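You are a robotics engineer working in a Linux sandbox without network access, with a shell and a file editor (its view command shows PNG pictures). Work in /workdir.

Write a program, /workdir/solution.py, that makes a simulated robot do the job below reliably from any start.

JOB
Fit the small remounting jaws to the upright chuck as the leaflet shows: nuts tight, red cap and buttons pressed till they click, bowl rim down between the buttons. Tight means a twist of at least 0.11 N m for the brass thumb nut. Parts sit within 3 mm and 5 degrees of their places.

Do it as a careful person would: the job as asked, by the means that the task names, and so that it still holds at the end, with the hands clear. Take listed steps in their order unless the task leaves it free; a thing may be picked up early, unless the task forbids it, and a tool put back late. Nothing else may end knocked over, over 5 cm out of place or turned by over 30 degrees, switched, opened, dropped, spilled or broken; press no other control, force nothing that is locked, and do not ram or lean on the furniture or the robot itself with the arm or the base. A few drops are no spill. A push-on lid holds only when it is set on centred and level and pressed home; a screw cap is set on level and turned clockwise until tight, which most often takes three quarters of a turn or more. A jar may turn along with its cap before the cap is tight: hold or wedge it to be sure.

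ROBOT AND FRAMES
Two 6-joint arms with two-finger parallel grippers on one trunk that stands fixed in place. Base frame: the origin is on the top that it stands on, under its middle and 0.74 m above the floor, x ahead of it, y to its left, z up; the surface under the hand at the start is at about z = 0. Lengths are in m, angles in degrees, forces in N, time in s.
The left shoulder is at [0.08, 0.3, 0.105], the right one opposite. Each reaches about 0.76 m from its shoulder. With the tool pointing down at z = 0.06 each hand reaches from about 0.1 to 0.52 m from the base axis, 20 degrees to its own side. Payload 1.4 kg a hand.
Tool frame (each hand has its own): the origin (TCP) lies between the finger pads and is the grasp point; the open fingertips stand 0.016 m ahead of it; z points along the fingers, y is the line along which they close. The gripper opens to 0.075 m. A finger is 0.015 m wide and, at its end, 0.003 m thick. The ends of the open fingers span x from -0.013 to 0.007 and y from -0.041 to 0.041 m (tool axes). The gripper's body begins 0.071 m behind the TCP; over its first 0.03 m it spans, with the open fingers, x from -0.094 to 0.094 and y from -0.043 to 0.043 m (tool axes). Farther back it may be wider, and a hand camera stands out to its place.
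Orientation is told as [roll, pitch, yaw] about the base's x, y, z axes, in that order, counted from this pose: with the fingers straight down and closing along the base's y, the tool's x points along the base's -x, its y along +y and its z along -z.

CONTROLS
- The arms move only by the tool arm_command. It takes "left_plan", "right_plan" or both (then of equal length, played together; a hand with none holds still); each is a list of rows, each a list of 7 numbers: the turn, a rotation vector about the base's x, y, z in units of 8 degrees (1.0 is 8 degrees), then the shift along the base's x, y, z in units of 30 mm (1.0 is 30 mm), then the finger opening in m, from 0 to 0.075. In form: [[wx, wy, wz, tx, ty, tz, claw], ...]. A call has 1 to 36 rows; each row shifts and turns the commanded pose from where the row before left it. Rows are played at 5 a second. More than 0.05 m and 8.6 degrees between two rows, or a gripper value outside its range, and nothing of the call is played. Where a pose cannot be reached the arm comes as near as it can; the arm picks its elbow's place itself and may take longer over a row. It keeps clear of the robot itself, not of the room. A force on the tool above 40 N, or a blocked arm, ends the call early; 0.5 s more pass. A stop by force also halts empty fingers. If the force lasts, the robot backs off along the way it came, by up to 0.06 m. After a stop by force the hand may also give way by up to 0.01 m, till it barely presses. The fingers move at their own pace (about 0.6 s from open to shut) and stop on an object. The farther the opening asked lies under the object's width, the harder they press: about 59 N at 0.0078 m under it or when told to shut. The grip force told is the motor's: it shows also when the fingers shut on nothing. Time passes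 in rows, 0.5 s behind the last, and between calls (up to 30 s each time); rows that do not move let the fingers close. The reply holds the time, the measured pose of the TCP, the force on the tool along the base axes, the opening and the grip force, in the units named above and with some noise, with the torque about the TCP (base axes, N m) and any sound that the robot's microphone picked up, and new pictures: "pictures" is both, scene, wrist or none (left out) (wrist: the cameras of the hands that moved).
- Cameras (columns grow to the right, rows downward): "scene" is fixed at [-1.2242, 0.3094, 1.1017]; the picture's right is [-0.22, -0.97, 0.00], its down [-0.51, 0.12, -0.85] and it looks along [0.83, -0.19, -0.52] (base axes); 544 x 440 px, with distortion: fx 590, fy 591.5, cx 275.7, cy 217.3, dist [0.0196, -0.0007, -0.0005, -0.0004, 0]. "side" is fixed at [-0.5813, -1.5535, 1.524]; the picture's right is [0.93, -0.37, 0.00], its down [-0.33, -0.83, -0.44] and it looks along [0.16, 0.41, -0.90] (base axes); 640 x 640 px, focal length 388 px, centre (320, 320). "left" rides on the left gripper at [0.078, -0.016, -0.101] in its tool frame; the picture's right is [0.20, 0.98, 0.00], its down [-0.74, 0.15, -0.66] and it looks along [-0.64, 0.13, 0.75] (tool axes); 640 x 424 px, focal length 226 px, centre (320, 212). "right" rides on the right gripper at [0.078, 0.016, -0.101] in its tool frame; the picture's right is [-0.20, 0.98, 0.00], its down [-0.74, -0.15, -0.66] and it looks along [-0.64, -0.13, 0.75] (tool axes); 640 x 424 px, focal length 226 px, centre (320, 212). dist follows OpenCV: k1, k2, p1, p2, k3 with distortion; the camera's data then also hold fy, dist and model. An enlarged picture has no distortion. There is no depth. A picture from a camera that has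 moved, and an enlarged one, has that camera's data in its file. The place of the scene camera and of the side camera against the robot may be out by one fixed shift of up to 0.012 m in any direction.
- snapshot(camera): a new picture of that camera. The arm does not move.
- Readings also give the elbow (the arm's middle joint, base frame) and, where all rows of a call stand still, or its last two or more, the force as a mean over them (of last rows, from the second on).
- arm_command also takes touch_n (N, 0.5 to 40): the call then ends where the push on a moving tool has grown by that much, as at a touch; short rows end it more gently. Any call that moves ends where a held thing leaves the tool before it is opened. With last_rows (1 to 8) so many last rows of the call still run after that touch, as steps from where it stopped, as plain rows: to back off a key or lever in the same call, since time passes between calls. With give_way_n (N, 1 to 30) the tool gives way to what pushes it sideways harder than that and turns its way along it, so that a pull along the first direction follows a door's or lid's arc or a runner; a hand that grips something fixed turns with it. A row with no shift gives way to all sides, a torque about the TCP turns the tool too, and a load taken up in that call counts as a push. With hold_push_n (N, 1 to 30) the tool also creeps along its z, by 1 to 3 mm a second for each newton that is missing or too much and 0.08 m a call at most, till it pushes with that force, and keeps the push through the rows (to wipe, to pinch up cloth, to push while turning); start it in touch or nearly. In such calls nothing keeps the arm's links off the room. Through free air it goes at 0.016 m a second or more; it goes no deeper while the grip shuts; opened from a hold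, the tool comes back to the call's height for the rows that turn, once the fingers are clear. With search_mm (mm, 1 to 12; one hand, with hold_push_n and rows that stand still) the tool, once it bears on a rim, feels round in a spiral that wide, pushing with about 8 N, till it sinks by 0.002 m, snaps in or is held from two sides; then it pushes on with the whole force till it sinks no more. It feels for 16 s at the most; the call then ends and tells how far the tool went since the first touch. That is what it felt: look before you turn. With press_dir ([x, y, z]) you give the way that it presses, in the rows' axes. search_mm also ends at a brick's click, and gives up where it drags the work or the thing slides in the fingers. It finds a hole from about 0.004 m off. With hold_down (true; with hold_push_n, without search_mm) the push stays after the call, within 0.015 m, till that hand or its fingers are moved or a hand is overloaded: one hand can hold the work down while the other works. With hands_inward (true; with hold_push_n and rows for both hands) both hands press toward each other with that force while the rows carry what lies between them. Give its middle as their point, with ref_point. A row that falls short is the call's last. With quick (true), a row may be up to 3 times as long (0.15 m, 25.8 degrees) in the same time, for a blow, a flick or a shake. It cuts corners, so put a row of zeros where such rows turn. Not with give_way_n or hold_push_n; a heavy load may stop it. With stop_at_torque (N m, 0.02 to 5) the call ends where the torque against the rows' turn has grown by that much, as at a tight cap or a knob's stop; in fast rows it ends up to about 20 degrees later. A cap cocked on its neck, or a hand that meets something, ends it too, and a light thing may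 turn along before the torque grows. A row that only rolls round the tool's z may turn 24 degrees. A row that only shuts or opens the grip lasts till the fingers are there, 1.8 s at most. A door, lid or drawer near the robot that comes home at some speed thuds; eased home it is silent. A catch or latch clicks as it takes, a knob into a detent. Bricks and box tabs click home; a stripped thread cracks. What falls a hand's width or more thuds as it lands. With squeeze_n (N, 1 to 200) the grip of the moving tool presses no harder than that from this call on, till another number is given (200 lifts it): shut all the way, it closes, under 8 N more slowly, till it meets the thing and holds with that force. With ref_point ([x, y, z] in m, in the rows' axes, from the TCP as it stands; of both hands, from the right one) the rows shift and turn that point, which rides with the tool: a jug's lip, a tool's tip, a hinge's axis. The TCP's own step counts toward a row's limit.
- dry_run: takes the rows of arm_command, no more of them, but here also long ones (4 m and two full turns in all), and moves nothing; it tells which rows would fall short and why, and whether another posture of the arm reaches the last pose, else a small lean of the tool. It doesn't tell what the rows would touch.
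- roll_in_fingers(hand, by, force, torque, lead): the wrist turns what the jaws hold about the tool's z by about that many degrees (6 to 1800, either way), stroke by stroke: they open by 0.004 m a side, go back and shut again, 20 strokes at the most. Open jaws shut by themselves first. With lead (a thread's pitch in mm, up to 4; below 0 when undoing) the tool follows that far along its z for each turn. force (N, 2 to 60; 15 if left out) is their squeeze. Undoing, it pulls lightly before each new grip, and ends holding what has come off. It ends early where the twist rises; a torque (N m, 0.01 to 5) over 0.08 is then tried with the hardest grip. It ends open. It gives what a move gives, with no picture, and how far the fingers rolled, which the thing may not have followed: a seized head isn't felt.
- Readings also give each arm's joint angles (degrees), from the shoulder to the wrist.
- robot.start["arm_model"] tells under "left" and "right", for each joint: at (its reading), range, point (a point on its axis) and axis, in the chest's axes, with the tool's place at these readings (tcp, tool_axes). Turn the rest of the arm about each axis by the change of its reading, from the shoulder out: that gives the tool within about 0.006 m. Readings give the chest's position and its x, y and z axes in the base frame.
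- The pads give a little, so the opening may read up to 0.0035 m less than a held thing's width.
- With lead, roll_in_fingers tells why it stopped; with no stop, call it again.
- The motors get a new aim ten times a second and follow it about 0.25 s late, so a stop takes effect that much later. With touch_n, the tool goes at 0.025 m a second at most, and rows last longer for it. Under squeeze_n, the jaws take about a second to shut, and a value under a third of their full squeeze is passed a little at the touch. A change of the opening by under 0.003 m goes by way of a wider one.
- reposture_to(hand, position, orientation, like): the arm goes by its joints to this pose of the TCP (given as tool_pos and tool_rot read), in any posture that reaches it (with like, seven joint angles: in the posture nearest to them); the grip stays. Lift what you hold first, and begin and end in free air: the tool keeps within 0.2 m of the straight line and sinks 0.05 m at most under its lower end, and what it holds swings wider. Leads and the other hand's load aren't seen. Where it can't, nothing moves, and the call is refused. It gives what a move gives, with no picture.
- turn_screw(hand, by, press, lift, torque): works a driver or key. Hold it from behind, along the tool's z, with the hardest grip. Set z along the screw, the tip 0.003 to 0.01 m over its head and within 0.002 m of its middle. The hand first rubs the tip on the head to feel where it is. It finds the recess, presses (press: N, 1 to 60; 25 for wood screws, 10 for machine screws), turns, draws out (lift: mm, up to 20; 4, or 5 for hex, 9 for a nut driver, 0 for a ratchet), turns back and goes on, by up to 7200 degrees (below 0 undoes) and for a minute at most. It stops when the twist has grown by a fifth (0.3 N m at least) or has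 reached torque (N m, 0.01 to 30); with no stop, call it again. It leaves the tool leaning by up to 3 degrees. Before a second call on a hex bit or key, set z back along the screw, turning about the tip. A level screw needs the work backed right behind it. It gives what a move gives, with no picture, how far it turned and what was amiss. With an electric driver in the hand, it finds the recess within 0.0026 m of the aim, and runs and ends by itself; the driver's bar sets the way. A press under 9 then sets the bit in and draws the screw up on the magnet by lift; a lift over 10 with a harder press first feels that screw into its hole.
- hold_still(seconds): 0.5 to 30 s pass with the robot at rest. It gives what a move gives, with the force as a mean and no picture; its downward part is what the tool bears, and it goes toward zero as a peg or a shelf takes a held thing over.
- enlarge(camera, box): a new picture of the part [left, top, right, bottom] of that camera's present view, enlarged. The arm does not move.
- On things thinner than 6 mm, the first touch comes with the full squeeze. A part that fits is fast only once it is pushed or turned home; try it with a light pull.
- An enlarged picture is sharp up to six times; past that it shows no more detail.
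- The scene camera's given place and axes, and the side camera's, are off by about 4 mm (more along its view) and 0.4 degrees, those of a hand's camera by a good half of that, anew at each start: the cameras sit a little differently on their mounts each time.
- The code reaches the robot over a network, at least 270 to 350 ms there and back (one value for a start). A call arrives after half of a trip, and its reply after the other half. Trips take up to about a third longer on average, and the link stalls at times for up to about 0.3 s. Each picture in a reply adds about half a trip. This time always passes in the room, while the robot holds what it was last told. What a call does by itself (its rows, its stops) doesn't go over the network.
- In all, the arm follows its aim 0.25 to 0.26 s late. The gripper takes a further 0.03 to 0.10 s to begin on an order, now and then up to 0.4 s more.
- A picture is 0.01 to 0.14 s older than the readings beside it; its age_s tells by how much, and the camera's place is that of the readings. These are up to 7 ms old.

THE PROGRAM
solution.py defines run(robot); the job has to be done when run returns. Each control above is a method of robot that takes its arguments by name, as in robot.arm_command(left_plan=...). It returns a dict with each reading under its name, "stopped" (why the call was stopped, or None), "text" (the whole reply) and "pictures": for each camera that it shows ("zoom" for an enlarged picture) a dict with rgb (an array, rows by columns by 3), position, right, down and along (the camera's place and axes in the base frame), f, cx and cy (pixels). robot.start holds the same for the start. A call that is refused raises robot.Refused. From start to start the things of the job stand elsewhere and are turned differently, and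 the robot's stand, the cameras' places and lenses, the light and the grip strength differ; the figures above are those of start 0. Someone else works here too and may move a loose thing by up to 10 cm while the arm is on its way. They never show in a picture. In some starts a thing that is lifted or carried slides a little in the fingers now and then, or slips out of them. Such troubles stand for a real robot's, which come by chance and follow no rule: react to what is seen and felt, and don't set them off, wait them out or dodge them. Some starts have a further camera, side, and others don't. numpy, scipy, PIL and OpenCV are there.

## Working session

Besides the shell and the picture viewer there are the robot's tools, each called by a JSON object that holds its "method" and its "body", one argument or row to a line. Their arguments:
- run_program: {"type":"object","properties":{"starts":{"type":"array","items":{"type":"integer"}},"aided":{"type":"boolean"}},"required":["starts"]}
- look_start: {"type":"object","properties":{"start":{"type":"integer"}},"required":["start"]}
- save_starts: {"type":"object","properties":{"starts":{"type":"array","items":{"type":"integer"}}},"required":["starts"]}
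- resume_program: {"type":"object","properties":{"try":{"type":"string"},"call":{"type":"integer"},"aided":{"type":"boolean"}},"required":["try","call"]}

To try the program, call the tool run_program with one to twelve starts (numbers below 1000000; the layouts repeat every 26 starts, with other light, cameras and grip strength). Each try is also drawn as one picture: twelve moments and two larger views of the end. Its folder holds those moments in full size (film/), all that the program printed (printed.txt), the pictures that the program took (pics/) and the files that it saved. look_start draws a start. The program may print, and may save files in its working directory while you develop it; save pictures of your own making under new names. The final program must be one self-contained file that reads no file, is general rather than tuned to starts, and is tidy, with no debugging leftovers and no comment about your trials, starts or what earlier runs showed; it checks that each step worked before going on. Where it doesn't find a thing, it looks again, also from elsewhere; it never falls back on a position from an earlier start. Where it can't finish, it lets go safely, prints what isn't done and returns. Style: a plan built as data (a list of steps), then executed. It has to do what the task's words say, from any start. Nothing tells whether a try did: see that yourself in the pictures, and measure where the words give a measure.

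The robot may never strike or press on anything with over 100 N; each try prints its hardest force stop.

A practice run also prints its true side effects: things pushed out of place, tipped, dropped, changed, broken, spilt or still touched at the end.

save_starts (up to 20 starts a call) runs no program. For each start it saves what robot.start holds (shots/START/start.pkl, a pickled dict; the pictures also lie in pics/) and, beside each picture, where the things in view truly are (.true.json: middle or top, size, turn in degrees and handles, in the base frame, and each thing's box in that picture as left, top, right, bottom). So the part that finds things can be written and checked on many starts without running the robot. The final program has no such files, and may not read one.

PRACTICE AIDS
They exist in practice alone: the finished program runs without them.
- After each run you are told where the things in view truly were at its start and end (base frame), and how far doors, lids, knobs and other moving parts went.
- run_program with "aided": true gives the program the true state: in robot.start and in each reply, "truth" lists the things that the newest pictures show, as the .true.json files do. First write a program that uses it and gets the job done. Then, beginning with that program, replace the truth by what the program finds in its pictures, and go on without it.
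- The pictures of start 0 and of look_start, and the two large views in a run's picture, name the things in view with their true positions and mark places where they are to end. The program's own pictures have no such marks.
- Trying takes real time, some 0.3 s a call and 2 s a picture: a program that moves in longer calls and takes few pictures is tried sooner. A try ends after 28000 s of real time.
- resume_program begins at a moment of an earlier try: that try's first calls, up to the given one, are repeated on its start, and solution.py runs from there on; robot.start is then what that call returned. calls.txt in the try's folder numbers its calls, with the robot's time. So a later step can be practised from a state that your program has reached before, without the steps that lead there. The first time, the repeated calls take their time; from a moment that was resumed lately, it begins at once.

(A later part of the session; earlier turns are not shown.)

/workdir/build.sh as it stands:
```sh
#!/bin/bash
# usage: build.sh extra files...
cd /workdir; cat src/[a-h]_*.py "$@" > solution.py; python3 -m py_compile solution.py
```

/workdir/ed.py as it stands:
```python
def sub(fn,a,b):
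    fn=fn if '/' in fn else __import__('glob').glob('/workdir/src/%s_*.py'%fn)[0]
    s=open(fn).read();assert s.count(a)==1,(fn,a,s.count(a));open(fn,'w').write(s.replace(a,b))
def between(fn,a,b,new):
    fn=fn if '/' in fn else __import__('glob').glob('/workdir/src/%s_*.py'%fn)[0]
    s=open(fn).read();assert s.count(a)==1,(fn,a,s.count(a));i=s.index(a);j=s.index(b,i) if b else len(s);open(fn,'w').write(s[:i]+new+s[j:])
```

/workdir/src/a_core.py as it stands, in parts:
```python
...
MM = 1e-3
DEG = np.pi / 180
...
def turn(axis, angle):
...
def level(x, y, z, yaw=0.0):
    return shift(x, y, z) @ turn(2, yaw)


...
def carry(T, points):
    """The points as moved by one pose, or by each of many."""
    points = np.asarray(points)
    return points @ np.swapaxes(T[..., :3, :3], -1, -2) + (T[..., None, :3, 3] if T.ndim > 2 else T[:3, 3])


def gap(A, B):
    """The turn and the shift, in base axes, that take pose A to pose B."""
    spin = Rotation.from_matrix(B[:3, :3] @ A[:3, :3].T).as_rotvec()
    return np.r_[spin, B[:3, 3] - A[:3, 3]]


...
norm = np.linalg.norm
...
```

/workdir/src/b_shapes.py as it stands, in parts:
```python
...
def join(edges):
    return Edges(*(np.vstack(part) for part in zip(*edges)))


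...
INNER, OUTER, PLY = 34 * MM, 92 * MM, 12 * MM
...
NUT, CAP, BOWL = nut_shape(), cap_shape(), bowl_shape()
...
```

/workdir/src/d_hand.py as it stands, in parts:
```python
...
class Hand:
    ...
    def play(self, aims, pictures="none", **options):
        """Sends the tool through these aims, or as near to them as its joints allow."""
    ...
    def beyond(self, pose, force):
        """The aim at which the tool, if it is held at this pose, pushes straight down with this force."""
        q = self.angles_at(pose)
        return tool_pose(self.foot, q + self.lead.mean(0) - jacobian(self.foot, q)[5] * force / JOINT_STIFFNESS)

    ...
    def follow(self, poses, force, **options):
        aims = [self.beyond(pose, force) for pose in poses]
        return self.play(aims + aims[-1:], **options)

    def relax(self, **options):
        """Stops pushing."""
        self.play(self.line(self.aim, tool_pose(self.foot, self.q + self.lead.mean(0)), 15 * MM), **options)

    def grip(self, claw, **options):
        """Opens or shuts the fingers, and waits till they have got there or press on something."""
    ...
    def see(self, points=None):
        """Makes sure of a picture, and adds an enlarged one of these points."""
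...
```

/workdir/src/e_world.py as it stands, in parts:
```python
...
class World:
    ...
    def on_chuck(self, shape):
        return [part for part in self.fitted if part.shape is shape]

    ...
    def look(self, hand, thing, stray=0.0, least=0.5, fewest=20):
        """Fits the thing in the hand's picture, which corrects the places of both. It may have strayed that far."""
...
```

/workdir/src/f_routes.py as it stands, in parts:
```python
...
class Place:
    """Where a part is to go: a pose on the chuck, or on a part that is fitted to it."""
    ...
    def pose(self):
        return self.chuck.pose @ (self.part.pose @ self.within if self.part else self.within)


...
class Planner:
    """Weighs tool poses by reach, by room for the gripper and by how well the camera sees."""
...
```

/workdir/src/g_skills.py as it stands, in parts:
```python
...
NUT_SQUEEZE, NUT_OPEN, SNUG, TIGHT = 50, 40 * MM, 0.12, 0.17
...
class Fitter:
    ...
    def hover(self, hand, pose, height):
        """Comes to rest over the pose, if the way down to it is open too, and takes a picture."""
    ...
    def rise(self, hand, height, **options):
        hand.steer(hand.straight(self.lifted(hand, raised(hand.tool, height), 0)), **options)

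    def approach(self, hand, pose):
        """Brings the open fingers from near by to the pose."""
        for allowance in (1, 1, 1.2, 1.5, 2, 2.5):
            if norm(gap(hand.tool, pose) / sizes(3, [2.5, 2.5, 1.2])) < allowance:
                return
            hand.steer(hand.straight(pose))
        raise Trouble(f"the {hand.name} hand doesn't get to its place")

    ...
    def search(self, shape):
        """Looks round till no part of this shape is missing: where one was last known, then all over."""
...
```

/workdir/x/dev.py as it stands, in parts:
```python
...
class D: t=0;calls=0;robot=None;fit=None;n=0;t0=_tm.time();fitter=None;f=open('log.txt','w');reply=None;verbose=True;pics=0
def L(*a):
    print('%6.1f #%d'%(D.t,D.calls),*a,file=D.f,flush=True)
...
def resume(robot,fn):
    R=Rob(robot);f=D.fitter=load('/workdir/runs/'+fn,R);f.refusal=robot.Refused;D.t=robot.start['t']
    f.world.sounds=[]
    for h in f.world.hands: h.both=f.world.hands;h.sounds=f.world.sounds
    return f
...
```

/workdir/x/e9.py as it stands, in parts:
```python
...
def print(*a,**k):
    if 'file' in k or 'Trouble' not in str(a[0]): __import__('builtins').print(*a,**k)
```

```bash
cd /workdir && grep -h -A14 "PRESS HOME" runs/052_*/log.txt | grep "heard\|press\|home" | cut -c1-120; cat > t43.py <<'EOF'
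import glob,re,sys,numpy as np
for fn in sorted(f for a in sys.argv[1:] for f in glob.glob(f'runs/{a}_*/log.txt')):
    step=None;Q={}
    for l in open(fn):
        if 'STEP' in l: step=l.split()[-1]
        m=re.search(r'look . chuck (\w+) q(\S+)',l)
        if m and step: Q.setdefault(step,[]).append(float(m[2]))
    if min(min(v) for v in Q.values())<.5: print(fn[5:-8],' '.join('%s %.2f/%.2f'%(k[:3],min(v),np.median(v)) for k,v in Q.items()))
EOF
python3 t43.py 037 042 044 052; ls runs/052_start208/*aimfail* runs/052_start204/*aimfail*; python3 -c "
from PIL import Image;import glob
fs=glob.glob('runs/052_start208/*aimfail*')+glob.glob('runs/052_start204/*aimfail*')
im=Image.new('RGB',(1280,424*len(fs)))
for i,f in enumerate(fs): im.paste(Image.open(f),(0,424*i))
im.save('v.png')"; sed -n 1,150p src/c_vision.py
```

```text
1263.9 #666    << ['heard: snap']
1263.9 #666   press 9 F [1.13, 1.46, 11.25] off [ 0.12  0.05 -0.07  0.57 -0.19  1.2 ]
1267.2 #668   home ok
1130.5 #567    << ['heard: snap']
1130.5 #567   press 9 F [0.41, 0.51, 9.47] off [ 0.07 -0.05 -0.01 -0.02 -0.35  1.67]
1133.8 #569   home ok
037_start101 cap 0.74/0.84 qua 0.64/0.78 nut 0.69/0.73 tig 0.54/0.58 but 0.49/0.58 bow 0.57/0.80
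037_start102 cap 0.81/0.83 qua 0.47/0.67 nut 0.46/0.64 tig 0.50/0.61 but 0.45/0.61 bow 0.54/0.78
037_start103 cap 0.76/0.79 qua 0.43/0.67 nut 0.55/0.67 tig 0.46/0.52 but 0.50/0.67 bow 0.61/0.80
037_start104 cap 0.77/0.81 qua 0.45/0.67 nut 0.48/0.67 tig 0.50/0.60 but 0.56/0.67 bow 0.69/0.79
037_start105 cap 0.73/0.83 qua 0.54/0.69 nut 0.50/0.62 tig 0.49/0.59 but 0.55/0.65 bow 0.57/0.81
037_start107 cap 0.82/0.87 qua 0.45/0.59 nut 0.56/0.66 tig 0.49/0.55 but 0.50/0.59 bow 0.51/0.68
037_start108 cap 0.85/0.86 qua 0.50/0.62 nut 0.49/0.59 tig 0.57/0.62 but 0.45/0.71 bow 0.69/0.81
037_start109 cap 0.79/0.81 qua 0.50/0.70 nut 0.53/0.67 tig 0.48/0.57 but 0.57/0.66 bow 0.50/0.81
042_start114 cap 0.72/0.82 qua 0.58/0.67 nut 0.57/0.67 tig 0.49/0.54 but 0.58/0.63 bow 0.69/0.89
042_start115 cap 0.80/0.83 qua 0.44/0.73 nut 0.52/0.70 tig 0.53/0.59 but 0.50/0.59 bow 0.64/0.86
042_start116 cap 0.83/0.84 qua 0.00/0.75 nut 0.58/0.71 tig 0.53/0.58 but 0.61/0.69 bow 0.53/0.70
042_start119 cap 0.82/0.82 qua 0.54/0.77 nut 0.48/0.56 tig 0.50/0.55 but 0.58/0.70 bow 0.61/0.80
042_start122 cap 0.79/0.85 qua 0.53/0.73 nut 0.61/0.64 tig 0.49/0.57 but 0.61/0.67 bow 0.54/0.88
044_start124 cap 0.78/0.81 qua 0.55/0.77 nut 0.66/0.74 tig 0.52/0.58 but 0.49/0.59 bow 0.58/0.77
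044_start125 cap 0.78/0.82 qua 0.52/0.67 nut 0.52/0.64 tig 0.46/0.57 but 0.00/0.65 bow 0.67/0.81
044_start126 cap 0.72/0.79 qua 0.60/0.75 nut 0.48/0.77 tig 0.52/0.60 but 0.56/0.63 bow 0.70/0.83
044_start129 cap 0.80/0.84 qua 0.47/0.66 nut 0.50/0.62 tig 0.55/0.60 but 0.55/0.63 bow 0.60/0.77
044_start130 cap 0.84/0.88 qua 0.49/0.66 nut 0.49/0.66 tig 0.52/0.64 but 0.58/0.70 bow 0.69/0.84
044_start131 cap 0.81/0.84 qua 0.56/0.71 nut 0.60/0.70 tig 0.55/0.65 but 0.48/0.70 bow 0.56/0.83
044_start143 cap 0.77/0.85 qua 0.52/0.68 nut 0.53/0.64 tig 0.47/0.62 but 0.59/0.70 bow 0.70/0.78
052_start201 cap 0.84/0.84 qua 0.47/0.70 nut 0.52/0.64 tig 0.50/0.63 but 0.56/0.64 bow 0.57/0.82
052_start203 cap 0.76/0.85 qua 0.47/0.70 nut 0.58/0.68 tig 0.54/0.60 but 0.57/0.68 bow 0.62/0.78
052_start204 cap 0.73/0.83 qua 0.36/0.71 nut 0.62/0.76 tig 0.52/0.60 but 0.61/0.68 bow 0.60/0.81
052_start208 cap 0.76/0.78 qua 0.46/0.62 nut 0.38/0.54 tig 0.50/0.57 but 0.55/0.61 bow 0.52/0.81
runs/052_start204/m0131_aimfail.jpg
runs/052_start208/m0232_aimfail.jpg
# ---------------------------------------------------------------- fitting shapes to pictures

class Picture:
    def __init__(self, data):
        self.rgb = cv2.GaussianBlur(np.asarray(data["rgb"], np.float32), (0, 0), 0.6)
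        self.f = data["f"]
        self.centre = np.array([data["cx"], data["cy"]]) - 0.5
        self.size = np.array(self.rgb.shape[1::-1])

    def project(self, camera, points):
        local = (points - camera[:3, 3]) @ camera[:3, :3]
        return self.centre + self.f * local[..., :2] / np.maximum(local[..., 2:], 1e-3)

    def inside(self, pixels, border=2):
        return np.all((pixels > border) & (pixels < self.size - 1 - border), axis=-1)

    def sample(self, pixels, image=None):
        pixels = np.clip(pixels, -1e4, 1e4).astype(np.float32)
        return cv2.remap(self.rgb if image is None else image, pixels[..., 0], pixels[..., 1],
                         cv2.INTER_LINEAR, borderMode=cv2.BORDER_REPLICATE)

    def tints(self):
        red, green, blue = np.moveaxis(np.log(self.rgb + 4), -1, 0)
        return np.dstack([red - green, blue - green, green])

    def cover(self, camera, things):
        """The pixels in which these things show."""
        mask = np.zeros(self.rgb.shape[:2], np.uint8)
        for points in (piece for thing in things for piece in thing.pieces()):
            if ((points - camera[:3, 3]) @ camera[:3, 2]).min() > 0.01:
                cv2.fillConvexPoly(mask, cv2.convexHull(self.project(camera, points).astype(np.int32)), 1)
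        return cv2.dilate(mask, np.ones((7, 7), np.uint8)) > 0

    def normals(self, camera, edges):
        """Where the edge points show, and the direction across each toward its inner side."""
        pixels = self.project(camera, edges.points)
        along = unit(self.project(camera, edges.points + 1e-4 * edges.tangents) - pixels)
        across = along[:, ::-1] * [1, -1]
        inner = self.project(camera, edges.points + 1e-4 * edges.inward) - pixels
        return pixels, across * np.where((inner * across).sum(1) < 0, -1, 1)[:, None]

    def find_edges(self, pixels, across, colours, reach):
        """For each point: how far across it the best edge lies, and that edge's contrast."""
        step = 0.5 if reach < 8 else 1.0
        offsets = np.arange(-np.ceil(reach / step) - 3, np.ceil(reach / step) + 4) * step
        line = pixels[:, None] + across[:, None] * offsets[:, None]
        aside = (across[:, ::-1] * [1, -1])[:, None]
        values = sum(self.sample(line + k * aside) for k in (-1, 0, 1)) / 3
        slope = ndimage.gaussian_filter1d(values, 0.7 / step, axis=1, order=1, mode="nearest") / step
        strength = contrast(slope, colours[:, None])
        peak = (strength[:, 1:-1] >= strength[:, :-2]) & (strength[:, 1:-1] > strength[:, 2:])
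        nearness = np.exp(-0.7 * (offsets[1:-1] / reach) ** 2) * (abs(offsets[1:-1]) <= reach)
        merit = np.sqrt(np.maximum(strength[:, 1:-1], 0)) * peak * nearness
        rows, best = np.arange(len(pixels)), merit.argmax(1) + 1
        before, top, after = (strength[rows, best + k] for k in (-1, 0, 1))
        fine = np.clip(0.5 * (before - after) / np.minimum(before - 2 * top + after, -1e-6), -1, 1)
        return offsets[best] + step * fine, top * (merit.max(1) > 0)


def contrast(slope, colours):
    signed = (slope * colours).sum(-1)
    return np.where(np.any(colours != 0, axis=-1), signed, norm(slope, axis=-1) * 0.7)


def visible_edges(camera, things, others, margin=1.0 * MM):
    """The things' edges that nothing hides, and the index of the thing that each belongs to."""
    eye, parts, owners = camera[:3, 3], [], []
    for index, thing in enumerate(things):
        edges = thing.edges(eye)
        parts.append(edges)
        owners.append(np.full(len(edges.points), index))
    edges, owners = join(parts), np.concatenate(owners)
    shown = (edges.points - eye) @ camera[:3, 2] > 0.02
    for index, thing in enumerate(things):
        if len(things) > 1:
            shown &= ~(thing.hides(eye, edges.points, 0.3 * MM) & (owners != index))
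    for other in others:
        shown &= ~other.hides(eye, edges.points, margin)
    return Edges(*(a[shown] for a in edges)), owners[shown]


Fit = namedtuple("Fit", "change quality count spread shares")
NO_FIT = Fit(np.zeros(6), 0.0, 0, np.eye(6), np.zeros(0))
FAINT = 1.6
FINE_REACHES = (3.5, 2.5, 1.5, 0.8, 0.6)


def fit(pictures, camera, things, others, pivot, doubt, reaches, start=None):
    """The rigid change that brings the things onto the edges in the pictures.

    doubt is the covariance of the change: turns about and shifts along the
    pivot's axes. reaches says how far the edges are sought in each round, in mm.
    """
    x = np.zeros(6) if start is None else np.array(start, float)
    prior = np.linalg.inv(doubt)

    def seen_from():
        return pivot @ inv(twist(x)) @ inv(pivot) @ camera

    for reach in reaches:
        view = seen_from()
        back = view @ inv(camera)
        hiding = [other.within(back) for other in others]
        edges, owners = visible_edges(view, things, hiding, max(1.0, reach / 2) * MM)
        rounds, free = [], np.ones(len(owners), bool)
        for picture in sorted(pictures, key=lambda p: -p.f):
            pixels, across = picture.normals(view, edges)
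            scale = picture.f / np.maximum((edges.points - view[:3, 3]) @ view[:3, 2], 0.02)
            use = free & picture.inside(pixels, 4)
            if use.sum() < 3:
                continue
            free &= ~use
            span = max(1.5, reach * MM * np.median(scale[use]))
            offset, strength = picture.find_edges(pixels[use], across[use], edges.colours[use], span)
            noise = np.hypot(0.25, max(0.1, reach / 6) * MM * scale[use])
            rounds.append((picture, carry(inv(pivot), edges.points[use]), pixels[use] + across[use] * offset[:, None],
                           across[use], np.clip(strength / FAINT - 1, 0, 3) / 3, noise, owners[use]))
        if not rounds:
            return NO_FIT
        for _ in range(5):
            information, pull, good = prior.copy(), -prior @ x, []
            for picture, points, found, across, trust, noise, _ in rounds:
                to_camera = inv(camera) @ pivot
                turned = points @ twist(x)[:3, :3].T
                local = carry(to_camera, turned + x[3:])
                error = ((picture.centre + picture.f * local[:, :2] / local[:, 2:] - found) * across).sum(1)
                push = np.c_[across, -(across * local[:, :2]).sum(1) / local[:, 2]] * picture.f / local[:, 2:]
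                push = push @ to_camera[:3, :3]
                rows = np.c_[np.cross(turned, push), push]
                weight = trust / (1 + (error / noise / 1.5) ** 2) ** 2 / noise ** 2 / 4
                information += (rows * weight[:, None]).T @ rows
                pull -= rows.T @ (weight * error)
                good.append((abs(error) < 2 * noise) & (trust > 0))
            x += np.linalg.solve(information, pull)
    good, owners = np.concatenate(good), np.concatenate([r[-1] for r in rounds])
    shares = np.bincount(owners, good, len(things)) / np.maximum(np.bincount(owners, None, len(things)), 8)
    return Fit(x, good.mean(), int(good.sum()), np.linalg.inv(information), shares)


def scan(picture, camera, things, others, pivot, extent, step, yaws=(0.0,)):
    """The shift in the pivot's plane and the turn about its z at which the things' edges match best."""
    distance = max(norm(pivot[:3, 3] - camera[:3, 3]), 0.05)
    blurred = cv2.GaussianBlur(picture.rgb, (0, 0), max(0.5, 0.4 * step * picture.f / distance))
    slopes = [cv2.Sobel(blurred, cv2.CV_32F, 1 - k, k) / 8 for k in (0, 1)]
    ticks = np.arange(-np.ceil(extent / step), np.ceil(extent / step) + 1) * step
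    grid = np.array([(x, y, 0) for x in ticks for y in ticks if np.hypot(x, y) <= extent + step])
    best = (-1.0, np.zeros(6))
    for yaw in yaws:
        change = pivot @ turn(2, yaw) @ inv(pivot)
        edges, _ = visible_edges(camera, [thing.within(change) for thing in things], others)
```

View /workdir/v.png

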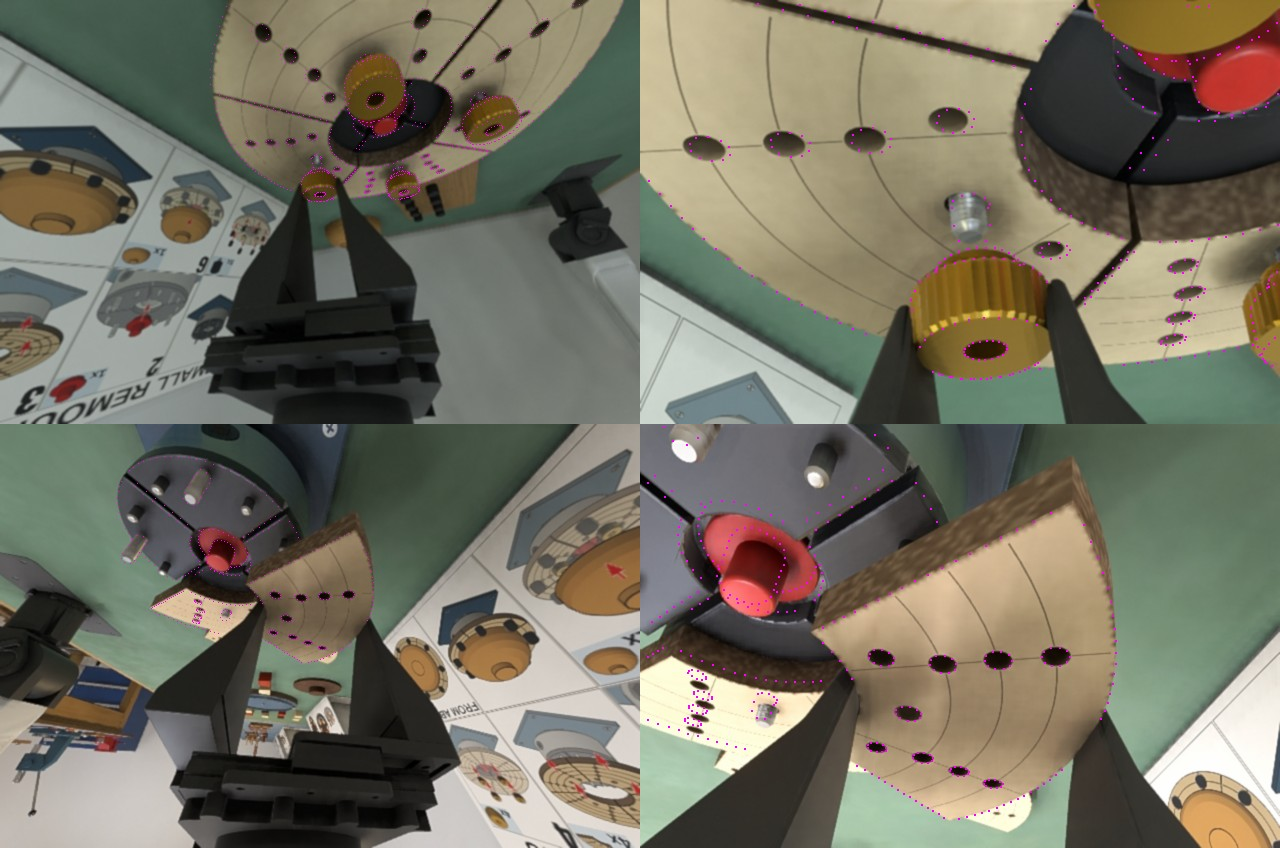

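```bash
cd /workdir && ls runs/052_start211/step_*; cat > x/e13.py <<'EOF'
def run(robot):
    import glob
    try:
        f=resume(robot,'052_start211/'+glob.glob('/workdir/runs/052_start211/step_button_*.pkl')[0].split('/')[-1]);f.goal=None;w=f.world
        for n,nut in enumerate(w.on_chuck(NUT)):
            seat=Place(level(*nut.pose[:2,3],PLY),w.chuck)
            h,stroke=Planner(w).stroke(seat.pose);g=stroke[len(stroke)//2]
            h.claw=NUT_OPEN;f.hover(h,seat.pose@g,25*MM);h.see(carry(seat.pose,NUT.points));w.look(h,w.chuck,least=.35)
            f.approach(h,seat.pose@g);h.grip(0,squeeze_n=NUT_SQUEEZE);y0=h.read;out=[]
            way=1 if n%2==0 else -1
            for k in range(1,17):
                r=h.play([h.beyond(seat.pose@turn(2,way*k*(.6 if k<=10 else 1.0)*DEG)@g,0)]*3)
                out.append('%.1f:%.2f'%(gap(y0,h.read)[2]/DEG,r[h.name+'_moment'][2]))
            if way>0:
                for k in range(1,7):
                    r=h.play([h.beyond(seat.pose@turn(2,(16+k*6)*DEG)@g,0)]*3)
                    out.append('%.1f:%.2f'%(gap(y0,h.read)[2]/DEG,r[h.name+'_moment'][2]))
            L('NUT',n,'undo' if way>0 else 'tighten',' '.join(out))
            h.relax();h.grip(NUT_OPEN);f.rise(h,30*MM)
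    except Exception:
        import traceback;L(traceback.format_exc()[-900:])
    L('END real %.0f s, pictures %d'%(_tm.time()-D.t0,D.pics))
EOF
./build.sh x/dev.py x/e13.py
```

```text
runs/052_start211/step_bowl_666.pkl
runs/052_start211/step_button_489.pkl
runs/052_start211/step_cap_12.pkl
runs/052_start211/step_nut_149.pkl
runs/052_start211/step_quarter_40.pkl
runs/052_start211/step_tighten_245.pkl
```

{"method": "resume_program", "body": {
  "try": "052_start211",
  "call": 489
}}

```text
start 211: the program ran to its end; ended at 1197 s after 109 calls; force stops 0; side effects: none; picture: runs/053_start211/film.png
truly, at the start (base frame, m): small plywood quarter middle [0.213, -0.364, 0.006], turned 2.0 degrees; small plywood quarter middle [0.17, -0.036, 0.006], turned 151.0 degrees; small plywood quarter middle [0.394, -0.261, 0.006], turned -69.0 degrees; small plywood quarter middle [0.439, 0.074, 0.006], turned -90.0 degrees; rough ash bowl middle [0.551, 0.264, 0.032], turned -109.0 degrees; red dust cap middle [0.317, 0.084, 0.023], turned -81.0 degrees; brass thumb nut middle [0.233, 0.244, 0.025], turned -127.0 degrees; black jaw button middle [0.291, 0.25, 0.021], turned -81.0 degrees; black jaw button middle [0.333, 0.256, 0.021], turned -81.0 degrees; brass thumb nut middle [0.256, 0.202, 0.025], turned -81.0 degrees; black jaw button middle [0.298, 0.208, 0.021], turned -81.0 degrees; black jaw button middle [0.339, 0.215, 0.021], turned -81.0 degrees; brass thumb nut middle [0.262, 0.161, 0.025], turned -81.0 degrees; black jaw button middle [0.304, 0.167, 0.021], turned -81.0 degrees; black jaw button middle [0.345, 0.173, 0.021], turned -81.0 degrees; brass thumb nut middle [0.269, 0.119, 0.025], turned -81.0 degrees
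truly, at the end (base frame, m): small plywood quarter middle [0.356, -0.11, 0.078], turned -90.0 degrees; small plywood quarter middle [0.24, -0.11, 0.078], turned 90.0 degrees; small plywood quarter middle [0.298, -0.168, 0.078], turned 180.0 degrees; small plywood quarter middle [0.298, -0.052, 0.078], turned 0.0 degrees; rough ash bowl middle [0.551, 0.264, 0.032], turned -109.0 degrees; red dust cap middle [0.298, -0.11, 0.069], turned -96.0 degrees; brass thumb nut middle [0.298, -0.064, 0.091], turned 171.0 degrees; black jaw button middle [0.291, 0.25, 0.021], turned -81.0 degrees; black jaw button middle [0.333, 0.256, 0.021], turned -81.0 degrees; brass thumb nut middle [0.252, -0.11, 0.091], turned -128.0 degrees; black jaw button middle [0.298, 0.208, 0.021], turned -81.0 degrees; black jaw button middle [0.339, 0.215, 0.021], turned -81.0 degrees; brass thumb nut middle [0.344, -0.11, 0.091], turned -94.0 degrees; black jaw button middle [0.304, 0.167, 0.021], turned -81.0 degrees; black jaw button middle [0.346, 0.173, 0.021], turned -81.0 degrees; brass thumb nut middle [0.298, -0.156, 0.091], turned -38.0 degrees
```

```bash
cd /workdir && grep -v "steer\|look" runs/053_start211/log.txt | cut -c1-420 | head -20; ./build.sh
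```

```text
1069.1 #28 NUT 0 undo 0.2:-0.01 0.3:-0.06 0.5:-0.09 0.6:-0.07 1.1:-0.09 1.8:-0.11 2.3:-0.10 2.8:-0.12 3.7:-0.09 4.2:-0.08 9.3:-0.10 10.4:-0.05 11.5:-0.09 12.6:-0.08 13.6:-0.07 14.6:-0.07 20.8:-0.08 26.7:-0.09 33.0:-0.02 38.8:-0.02 45.1:-0.07 50.8:-0.04
1107.5 #52 NUT 1 tighten 0.1:0.03 0.1:0.06 -0.1:0.09 -0.3:0.16 -0.7:0.13 -1.2:0.18 -1.7:0.22 -2.3:0.20 -2.9:0.19 -3.4:0.17 -8.1:0.26 -9.2:0.23 -10.5:0.18 -11.4:0.17 -12.6:0.15 -13.8:0.11
1153.5 #82 NUT 2 undo 0.2:0.05 0.4:-0.07 0.7:-0.11 1.0:-0.11 1.4:-0.08 2.1:-0.10 2.4:-0.07 3.1:-0.12 3.4:-0.11 4.1:-0.12 9.5:-0.07 10.4:-0.07 11.4:-0.10 12.6:-0.09 13.6:-0.09 14.7:-0.10 20.5:-0.11 26.9:-0.02 32.8:-0.05 38.9:-0.05 44.8:-0.04 50.9:-0.05
1191.8 #106 NUT 3 tighten -0.1:0.01 -0.2:0.07 -0.5:0.14 -0.6:0.17 -1.1:0.15 -1.6:0.19 -2.1:0.20 -2.6:0.21 -3.4:0.18 -3.7:0.19 -8.3:0.33 -9.0:0.29 -10.0:0.27 -11.0:0.28 -11.8:0.35 -12.6:0.28
1196.4 #109 END real 882 s, pictures 8
```

```bash
cd /workdir && cat > x/e13.py <<'EOF'
def run(robot):
    import glob
    try:
        f=resume(robot,'052_start211/step_button_489.pkl');f.goal=None;w=f.world
        for n,nut in enumerate(w.on_chuck(NUT)):
            seat=Place(level(*nut.pose[:2,3],PLY),w.chuck)
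            h,stroke=Planner(w).stroke(seat.pose);g=stroke[len(stroke)//2]
            h.claw=NUT_OPEN;f.hover(h,seat.pose@g,25*MM);h.see(carry(seat.pose,NUT.points));w.look(h,w.chuck,least=.35)
            f.approach(h,seat.pose@g);h.grip(0,squeeze_n=NUT_SQUEEZE);y0=h.read
            def state(tag):
                r=h.play([h.aim],pictures='wrist');T=r['truth'];T=T['things'] if isinstance(T,dict) else T
                t=min((t for t in T if 'nut' in t['name']),key=lambda t:norm(np.array(t['centre'][:2])-seat.pose[:2,3]))
                L('NUT',n,tag,'tool %.1f'%(gap(y0,h.read)[2]/DEG),'true yaw',t['yaw'],'M',r[h.name+'_moment'][2],{k:v for k,v in t.items() if k not in('name','size','yaw','box','foot_top_z')})
            state('left by program')
            h.follow([seat.pose@turn(2,a*DEG)@g for a in range(7,57,7)],0);state('undone')
            for tq in (.06,.11,.17,.25,.35):
                a0=gap(y0,h.read)[2]/DEG
                r=h.follow([seat.pose@turn(2,(a0-2*k)*DEG)@g for k in range(1,35)],1,stop_at_torque=tq)
                h.relax();state('stop %.2f %s'%(tq,bool(r['stopped'])))
            h.relax();h.grip(NUT_OPEN);f.rise(h,30*MM)
    except Exception:
        import traceback;L(traceback.format_exc()[-900:])
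    L('END real %.0f s, pictures %d'%(_tm.time()-D.t0,D.pics))
EOF
./build.sh x/dev.py x/e13.py
```

```text
(no output)
```

{"method": "resume_program", "body": {
  "try": "052_start211",
  "call": 489,
  "aided": true
}}

```text
start 211: the program ran to its end; ended at 1226 s after 105 calls; force stops 0; side effects: none; picture: runs/054_start211/film.png
truly, at the start (base frame, m): small plywood quarter middle [0.213, -0.364, 0.006], turned 2.0 degrees; small plywood quarter middle [0.17, -0.036, 0.006], turned 151.0 degrees; small plywood quarter middle [0.394, -0.261, 0.006], turned -69.0 degrees; small plywood quarter middle [0.439, 0.074, 0.006], turned -90.0 degrees; rough ash bowl middle [0.551, 0.264, 0.032], turned -109.0 degrees; red dust cap middle [0.317, 0.084, 0.023], turned -81.0 degrees; brass thumb nut middle [0.233, 0.244, 0.025], turned -127.0 degrees; black jaw button middle [0.291, 0.25, 0.021], turned -81.0 degrees; black jaw button middle [0.333, 0.256, 0.021], turned -81.0 degrees; brass thumb nut middle [0.256, 0.202, 0.025], turned -81.0 degrees; black jaw button middle [0.298, 0.208, 0.021], turned -81.0 degrees; black jaw button middle [0.339, 0.215, 0.021], turned -81.0 degrees; brass thumb nut middle [0.262, 0.161, 0.025], turned -81.0 degrees; black jaw button middle [0.304, 0.167, 0.021], turned -81.0 degrees; black jaw button middle [0.345, 0.173, 0.021], turned -81.0 degrees; brass thumb nut middle [0.269, 0.119, 0.025], turned -81.0 degrees
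truly, at the end (base frame, m): small plywood quarter middle [0.356, -0.11, 0.078], turned -90.0 degrees; small plywood quarter middle [0.24, -0.11, 0.078], turned 90.0 degrees; small plywood quarter middle [0.298, -0.168, 0.078], turned 180.0 degrees; small plywood quarter middle [0.298, -0.052, 0.078], turned 0.0 degrees; rough ash bowl middle [0.551, 0.264, 0.032], turned -109.0 degrees; red dust cap middle [0.298, -0.11, 0.069], turned -96.0 degrees; brass thumb nut middle [0.298, -0.064, 0.091], turned 173.0 degrees; black jaw button middle [0.291, 0.25, 0.021], turned -81.0 degrees; black jaw button middle [0.333, 0.256, 0.021], turned -81.0 degrees; brass thumb nut middle [0.252, -0.11, 0.091], turned 174.0 degrees; black jaw button middle [0.298, 0.208, 0.021], turned -81.0 degrees; black jaw button middle [0.339, 0.215, 0.021], turned -81.0 degrees; brass thumb nut middle [0.344, -0.11, 0.091], turned -96.0 degrees; black jaw button middle [0.304, 0.167, 0.021], turned -81.0 degrees; black jaw button middle [0.346, 0.173, 0.021], turned -81.0 degrees; brass thumb nut middle [0.298, -0.156, 0.091], turned -96.0 degrees
```

```bash
cd /workdir && grep -v "steer\|look\|stopped in\|follow" runs/054_start211/log.txt | cut -c1-220 | head -50; ./build.sh
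```

```text
1036.3 #6 NUT 0 left by program tool 0.0 true yaw -86.0 M 0.01 {'centre': [0.298, -0.156, 0.091], 'tilt': 0}
1040.2 #8 NUT 0 undone tool 55.1 true yaw -31.0 M -0.04 {'centre': [0.298, -0.156, 0.091], 'tilt': 0}
1050.2 #11 NUT 0 stop 0.06 True tool 12.9 true yaw -73.0 M 0.02 {'centre': [0.298, -0.156, 0.091], 'tilt': 0}
1056.0 #14 NUT 0 stop 0.11 True tool 2.3 true yaw -83.0 M 0.05 {'centre': [0.298, -0.156, 0.091], 'tilt': 0}
1060.2 #17 NUT 0 stop 0.17 True tool -1.5 true yaw -87.0 M -0.01 {'centre': [0.298, -0.156, 0.091], 'tilt': 0}
1064.8 #20 NUT 0 stop 0.25 True tool -6.2 true yaw -91.0 M -0.01 {'centre': [0.298, -0.156, 0.091], 'tilt': 0}
1072.3 #23 NUT 0 stop 0.35 True tool -22.1 true yaw -96.0 M 0.14 {'centre': [0.298, -0.156, 0.091], 'tilt': 0}
1088.7 #33 NUT 1 left by program tool 0.0 true yaw -86.0 M -0.01 {'centre': [0.344, -0.11, 0.091], 'tilt': 0}
1092.6 #35 NUT 1 undone tool 54.9 true yaw -32.0 M -0.01 {'centre': [0.344, -0.11, 0.091], 'tilt': 0}
1101.5 #38 NUT 1 stop 0.06 True tool 14.5 true yaw -72.0 M -0.06 {'centre': [0.344, -0.11, 0.091], 'tilt': 0}
1105.2 #41 NUT 1 stop 0.11 True tool 13.5 true yaw -73.0 M -0.02 {'centre': [0.344, -0.11, 0.091], 'tilt': 0}
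1111.8 #44 NUT 1 stop 0.17 True tool -1.2 true yaw -87.0 M -0.04 {'centre': [0.344, -0.11, 0.091], 'tilt': 0}
1116.2 #47 NUT 1 stop 0.25 True tool -4.6 true yaw -90.0 M 0.01 {'centre': [0.344, -0.11, 0.091], 'tilt': 0}
1121.8 #50 NUT 1 stop 0.35 True tool -10.7 true yaw -96.0 M -0.02 {'centre': [0.344, -0.11, 0.091], 'tilt': 0}
1137.1 #59 NUT 2 left by program tool 0.0 true yaw -176.0 M 0.04 {'centre': [0.252, -0.11, 0.091], 'tilt': 0}
1141.0 #61 NUT 2 undone tool 54.8 true yaw -123.0 M -0.04 {'centre': [0.252, -0.11, 0.091], 'tilt': 0}
1150.7 #64 NUT 2 stop 0.06 True tool 18.8 true yaw -159.0 M 0.02 {'centre': [0.252, -0.11, 0.091], 'tilt': 0}
1156.4 #67 NUT 2 stop 0.11 True tool 10.2 true yaw -168.0 M -0.01 {'centre': [0.252, -0.11, 0.091], 'tilt': 0}
1161.5 #70 NUT 2 stop 0.17 True tool 4.5 true yaw -173.0 M 0.05 {'centre': [0.252, -0.11, 0.091], 'tilt': 0}
1166.5 #73 NUT 2 stop 0.25 True tool -0.7 true yaw -179.0 M 0.04 {'centre': [0.252, -0.11, 0.091], 'tilt': 0}
1172.2 #76 NUT 2 stop 0.35 True tool -8.5 true yaw 174.0 M 0.08 {'centre': [0.252, -0.11, 0.091], 'tilt': 0}
1187.1 #85 NUT 3 left by program tool 0.0 true yaw 177.0 M -0.03 {'centre': [0.298, -0.064, 0.091], 'tilt': 0}
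1191.1 #87 NUT 3 undone tool 54.9 true yaw -128.0 M -0.05 {'centre': [0.298, -0.064, 0.091], 'tilt': 0}
1200.8 #90 NUT 3 stop 0.06 True tool 13.1 true yaw -168.0 M -0.06 {'centre': [0.298, -0.064, 0.091], 'tilt': 0}
1205.5 #93 NUT 3 stop 0.11 True tool 8.5 true yaw -173.0 M -0.03 {'centre': [0.298, -0.064, 0.091], 'tilt': 0}
1209.7 #96 NUT 3 stop 0.17 True tool 6.1 true yaw -175.0 M 0.02 {'centre': [0.298, -0.064, 0.091], 'tilt': 0}
1215.8 #99 NUT 3 stop 0.25 True tool -2.0 true yaw 179.0 M -0.02 {'centre': [0.298, -0.064, 0.091], 'tilt': 0}
1221.5 #102 NUT 3 stop 0.35 True tool -8.8 true yaw 173.0 M 0.03 {'centre': [0.298, -0.064, 0.091], 'tilt': 0}
1226.2 #105 END real 267 s, pictures 36
```

```bash
cd /workdir && python3 -c "
from ed import *
sub('g','50, 40 * MM, 0.12, 0.17','50, 40 * MM, 0.12, 0.22')" && ./build.sh && python3 tidy.py && grep -n "#" solution.py | cut -c1-140; grep -n "open(\|pickle\|import os\|truth\|print(" solution.py; sed -n 150,252p src/c_vision.py
```

```text
1927 lines
25:# ---------------------------------------------------------------- poses
117:# ---------------------------------------------------------------- the arm's links
182:# ---------------------------------------------------------------- shapes
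184:# How the colour changes across an edge, going toward its inner side.
307:# A part's origin is on its axis, in the face that it sits on. A quarter's is on the
308:# chuck's axis, with x along its middle line. The chuck's is in the top of its jaws.
387:# One finger's corners in mm, in tool axes, with y counted from its pad.
426:# ---------------------------------------------------------------- fitting shapes to pictures
591:# ---------------------------------------------------------------- finding things by their colour
678:# ---------------------------------------------------------------- the hands
694:# An arm errs by its joints' zeros, their sag, its foot's place and its tool's place,
695:# and by some more that holds only near one posture.
965:# ---------------------------------------------------------------- what stands where
974:# A fallen part rests on a level surface or is propped on something. For each case: how far it
975:# may be from the first guess, the doubt that is left after a fit, and how much less likely it is.
1195:# ---------------------------------------------------------------- which hand takes what, and how
1207:# width: between the pads; entry: how high over its seat a part first touches;
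1208:# lead: the point that has to meet its mate; push: the presses in N to try till it clicks.
1221:FIRM_OVERHANG = 28.5 * MM  # A part that is gripped farther from its middle droops in the fingers.
1227:# The robot keeps points inside its fingers, palms and cameras out of these rods (two ends
1228:# and a radius), which lie round its mast and round each arm's foot and upper arm. All in mm.
1460:# ---------------------------------------------------------------- what the hands do
1480:    # -- getting about
1549:    # -- finding things
1597:    # -- taking and putting
1799:    # -- the steps of the job
1887:# ---------------------------------------------------------------- the job
1806:            print("Trouble:", trouble)
1919:            print(f"Gave up: {reason}. Not done:", "; ".join(left.words for left in PLAN[index:]))
1922:        print("All steps are done.")
1926:        print(f"The hands aren't clear: {reason}")
        edges, _ = visible_edges(camera, [thing.within(change) for thing in things], others)
        if len(edges.points) < 8:
            continue
        edges = Edges(*(a[::len(a) // 250 + 1] for a in edges))
        _, across = picture.normals(camera, edges)
        pixels = picture.project(camera, edges.points + (grid @ pivot[:3, :3].T)[:, None])
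        slope = sum(picture.sample(pixels, slopes[k]) * across[:, k, None] for k in (0, 1))
        strength = np.clip(contrast(slope, edges.colours), 0, None)
        inside = picture.inside(pixels)
        score = (inside * strength / (strength + 4)).sum(1) / np.maximum(inside.sum(1), 0.6 * inside.sum(1).max() + 1)
        i = score.argmax()
        if score[i] > best[0]:
            best = (score[i], np.r_[0, 0, yaw, grid[i]])
    return best[1]


# ---------------------------------------------------------------- finding things by their colour

class Grid:
    """A value for each cell of a level area."""

    def __init__(self, cell, low=(-0.2, -0.9), high=(0.9, 0.9)):
        self.cell, self.low = cell, np.array(low)
        self.values = np.zeros(np.ceil((np.array(high) - low) / cell).astype(int) + 1, np.float32)

    def index(self, points):
        return np.round((points[..., :2] - self.low) / self.cell).astype(np.int32)

    def at(self, points):
        i = np.clip(self.index(points), 0, np.array(self.values.shape) - 1)
        return self.values[i[..., 0], i[..., 1]]

    def points(self):
        return np.dstack([np.moveaxis(np.indices(self.values.shape), 0, -1) * self.cell + self.low, 0 * self.values])

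    def tops(self):
        return (self.points() + self.values[..., None] * [0, 0, 1]).reshape(-1, 3)

    def pile(self, things):
        """Sets each cell to the height of the things above it."""
        layers = []
        for points in (piece for thing in things for piece in thing.pieces()):
            heights = np.linspace(points[:, 2].min(), points[:, 2].max(), 5)
            layers += [(top, points[points[:, 2] >= bottom]) for bottom, top in zip(heights, heights[1:])]
        for top, points in sorted(layers, key=lambda layer: layer[0]):
            cv2.fillConvexPoly(self.values, cv2.convexHull(self.index(points)[:, ::-1].copy()), max(float(top), 0.0))
        return self


def table_tint(picture, fingers):
    """The tint of the green table top, which is told from the grey in these pixels of the fingers."""
    tints = picture.tints()
    grey = np.median(tints[ndimage.binary_erosion(fingers, iterations=10)], axis=0)
    green = tints[np.all((tints - grey) * [-1, -1, 1] > [0.14, 0.07, 0], axis=-1)]
    if len(green) < 7500:
        return None
    return np.median(green[norm((green - np.median(green, axis=0))[:, :2], axis=1) < 0.08], axis=0)


def likeness(tints, tint):
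    """How much each pixel looks like this tint, from 0 to 1."""
    spread = np.array([0.08 + 0.16 * abs(tint[0]), 0.1 + 0.2 * abs(tint[1]), 0.3 + 0.3 * abs(tint[2])])
    return (1 / (1 + (((tints - tint) / spread) ** 2).sum(-1) ** 2 / 9)).astype(np.float32)


def stencil(thing, count=48):
    """Points on top of the thing, and points just beside it, low and high."""
    size = np.ptp(carry(thing.pose, thing.shape.points), axis=0)[:2].max()
    grid = Grid(size / 40, (-0.8 * size,) * 2, (0.8 * size,) * 2).pile([thing])
    filled = grid.values > 0
    away = ndimage.distance_transform_edt(~filled)
    inside = grid.tops()[ndimage.binary_erosion(filled, iterations=2).ravel()]
    beside = grid.points()[(away > 1.5) & (away < 3)]
    inside, beside = (p[np.argsort(np.arctan2(p[:, 1], p[:, 0]))][np.linspace(0, len(p) - 1, count).astype(int)]
                      for p in (inside, beside))
    return np.array([inside, beside, beside + [0, 0, np.median(inside[:, 2])]])


def blots(picture, camera, alike, blind, thing, places, yaws):
    """The places and turns at which the thing would explain the pixels of its colour, the best first."""
    points = stencil(thing)
    tops = places + [0, 0, np.median(points[0, :, 2])]
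    pixels = picture.project(camera, tops)
    seen = picture.inside(pixels) & ((tops - camera[:3, 3]) @ camera[:3, 2] > 0.03)
    places, pixels = places[seen], pixels[seen].astype(int)
    places = places[cv2.blur(alike * ~blind, (11, 11))[pixels[:, 1], pixels[:, 0]] > 0.2][:30000]
    if not len(places):
        return
    image, scores = np.dstack([alike, ~blind]).astype(np.float32), []
    for yaw in yaws:
        pixels = picture.project(camera, places[:, None] + carry(turn(2, yaw), points.reshape(-1, 3)))
        values = picture.sample(pixels, image)
        known = (picture.inside(pixels) * values[..., 1]).reshape(len(places), 3, -1)
        like = values[..., 0].reshape(known.shape) * known + 0.3 * (1 - known)
        scores.append(like[:, 0].mean(1) - like[:, 1:].min(1).mean(1))
    scores = np.array(scores)
    while scores.max() > 0.25:
        i, j = np.unravel_index(scores.argmax(), scores.shape)
        yield level(*places[j], yaws[i])
        same = np.ix_(np.cos(yaws - yaws[i]) > 0.5, apart(places, places[j]) < 0.45 * np.ptp(points[0, :, 1]))
        scores[same] = 0
```

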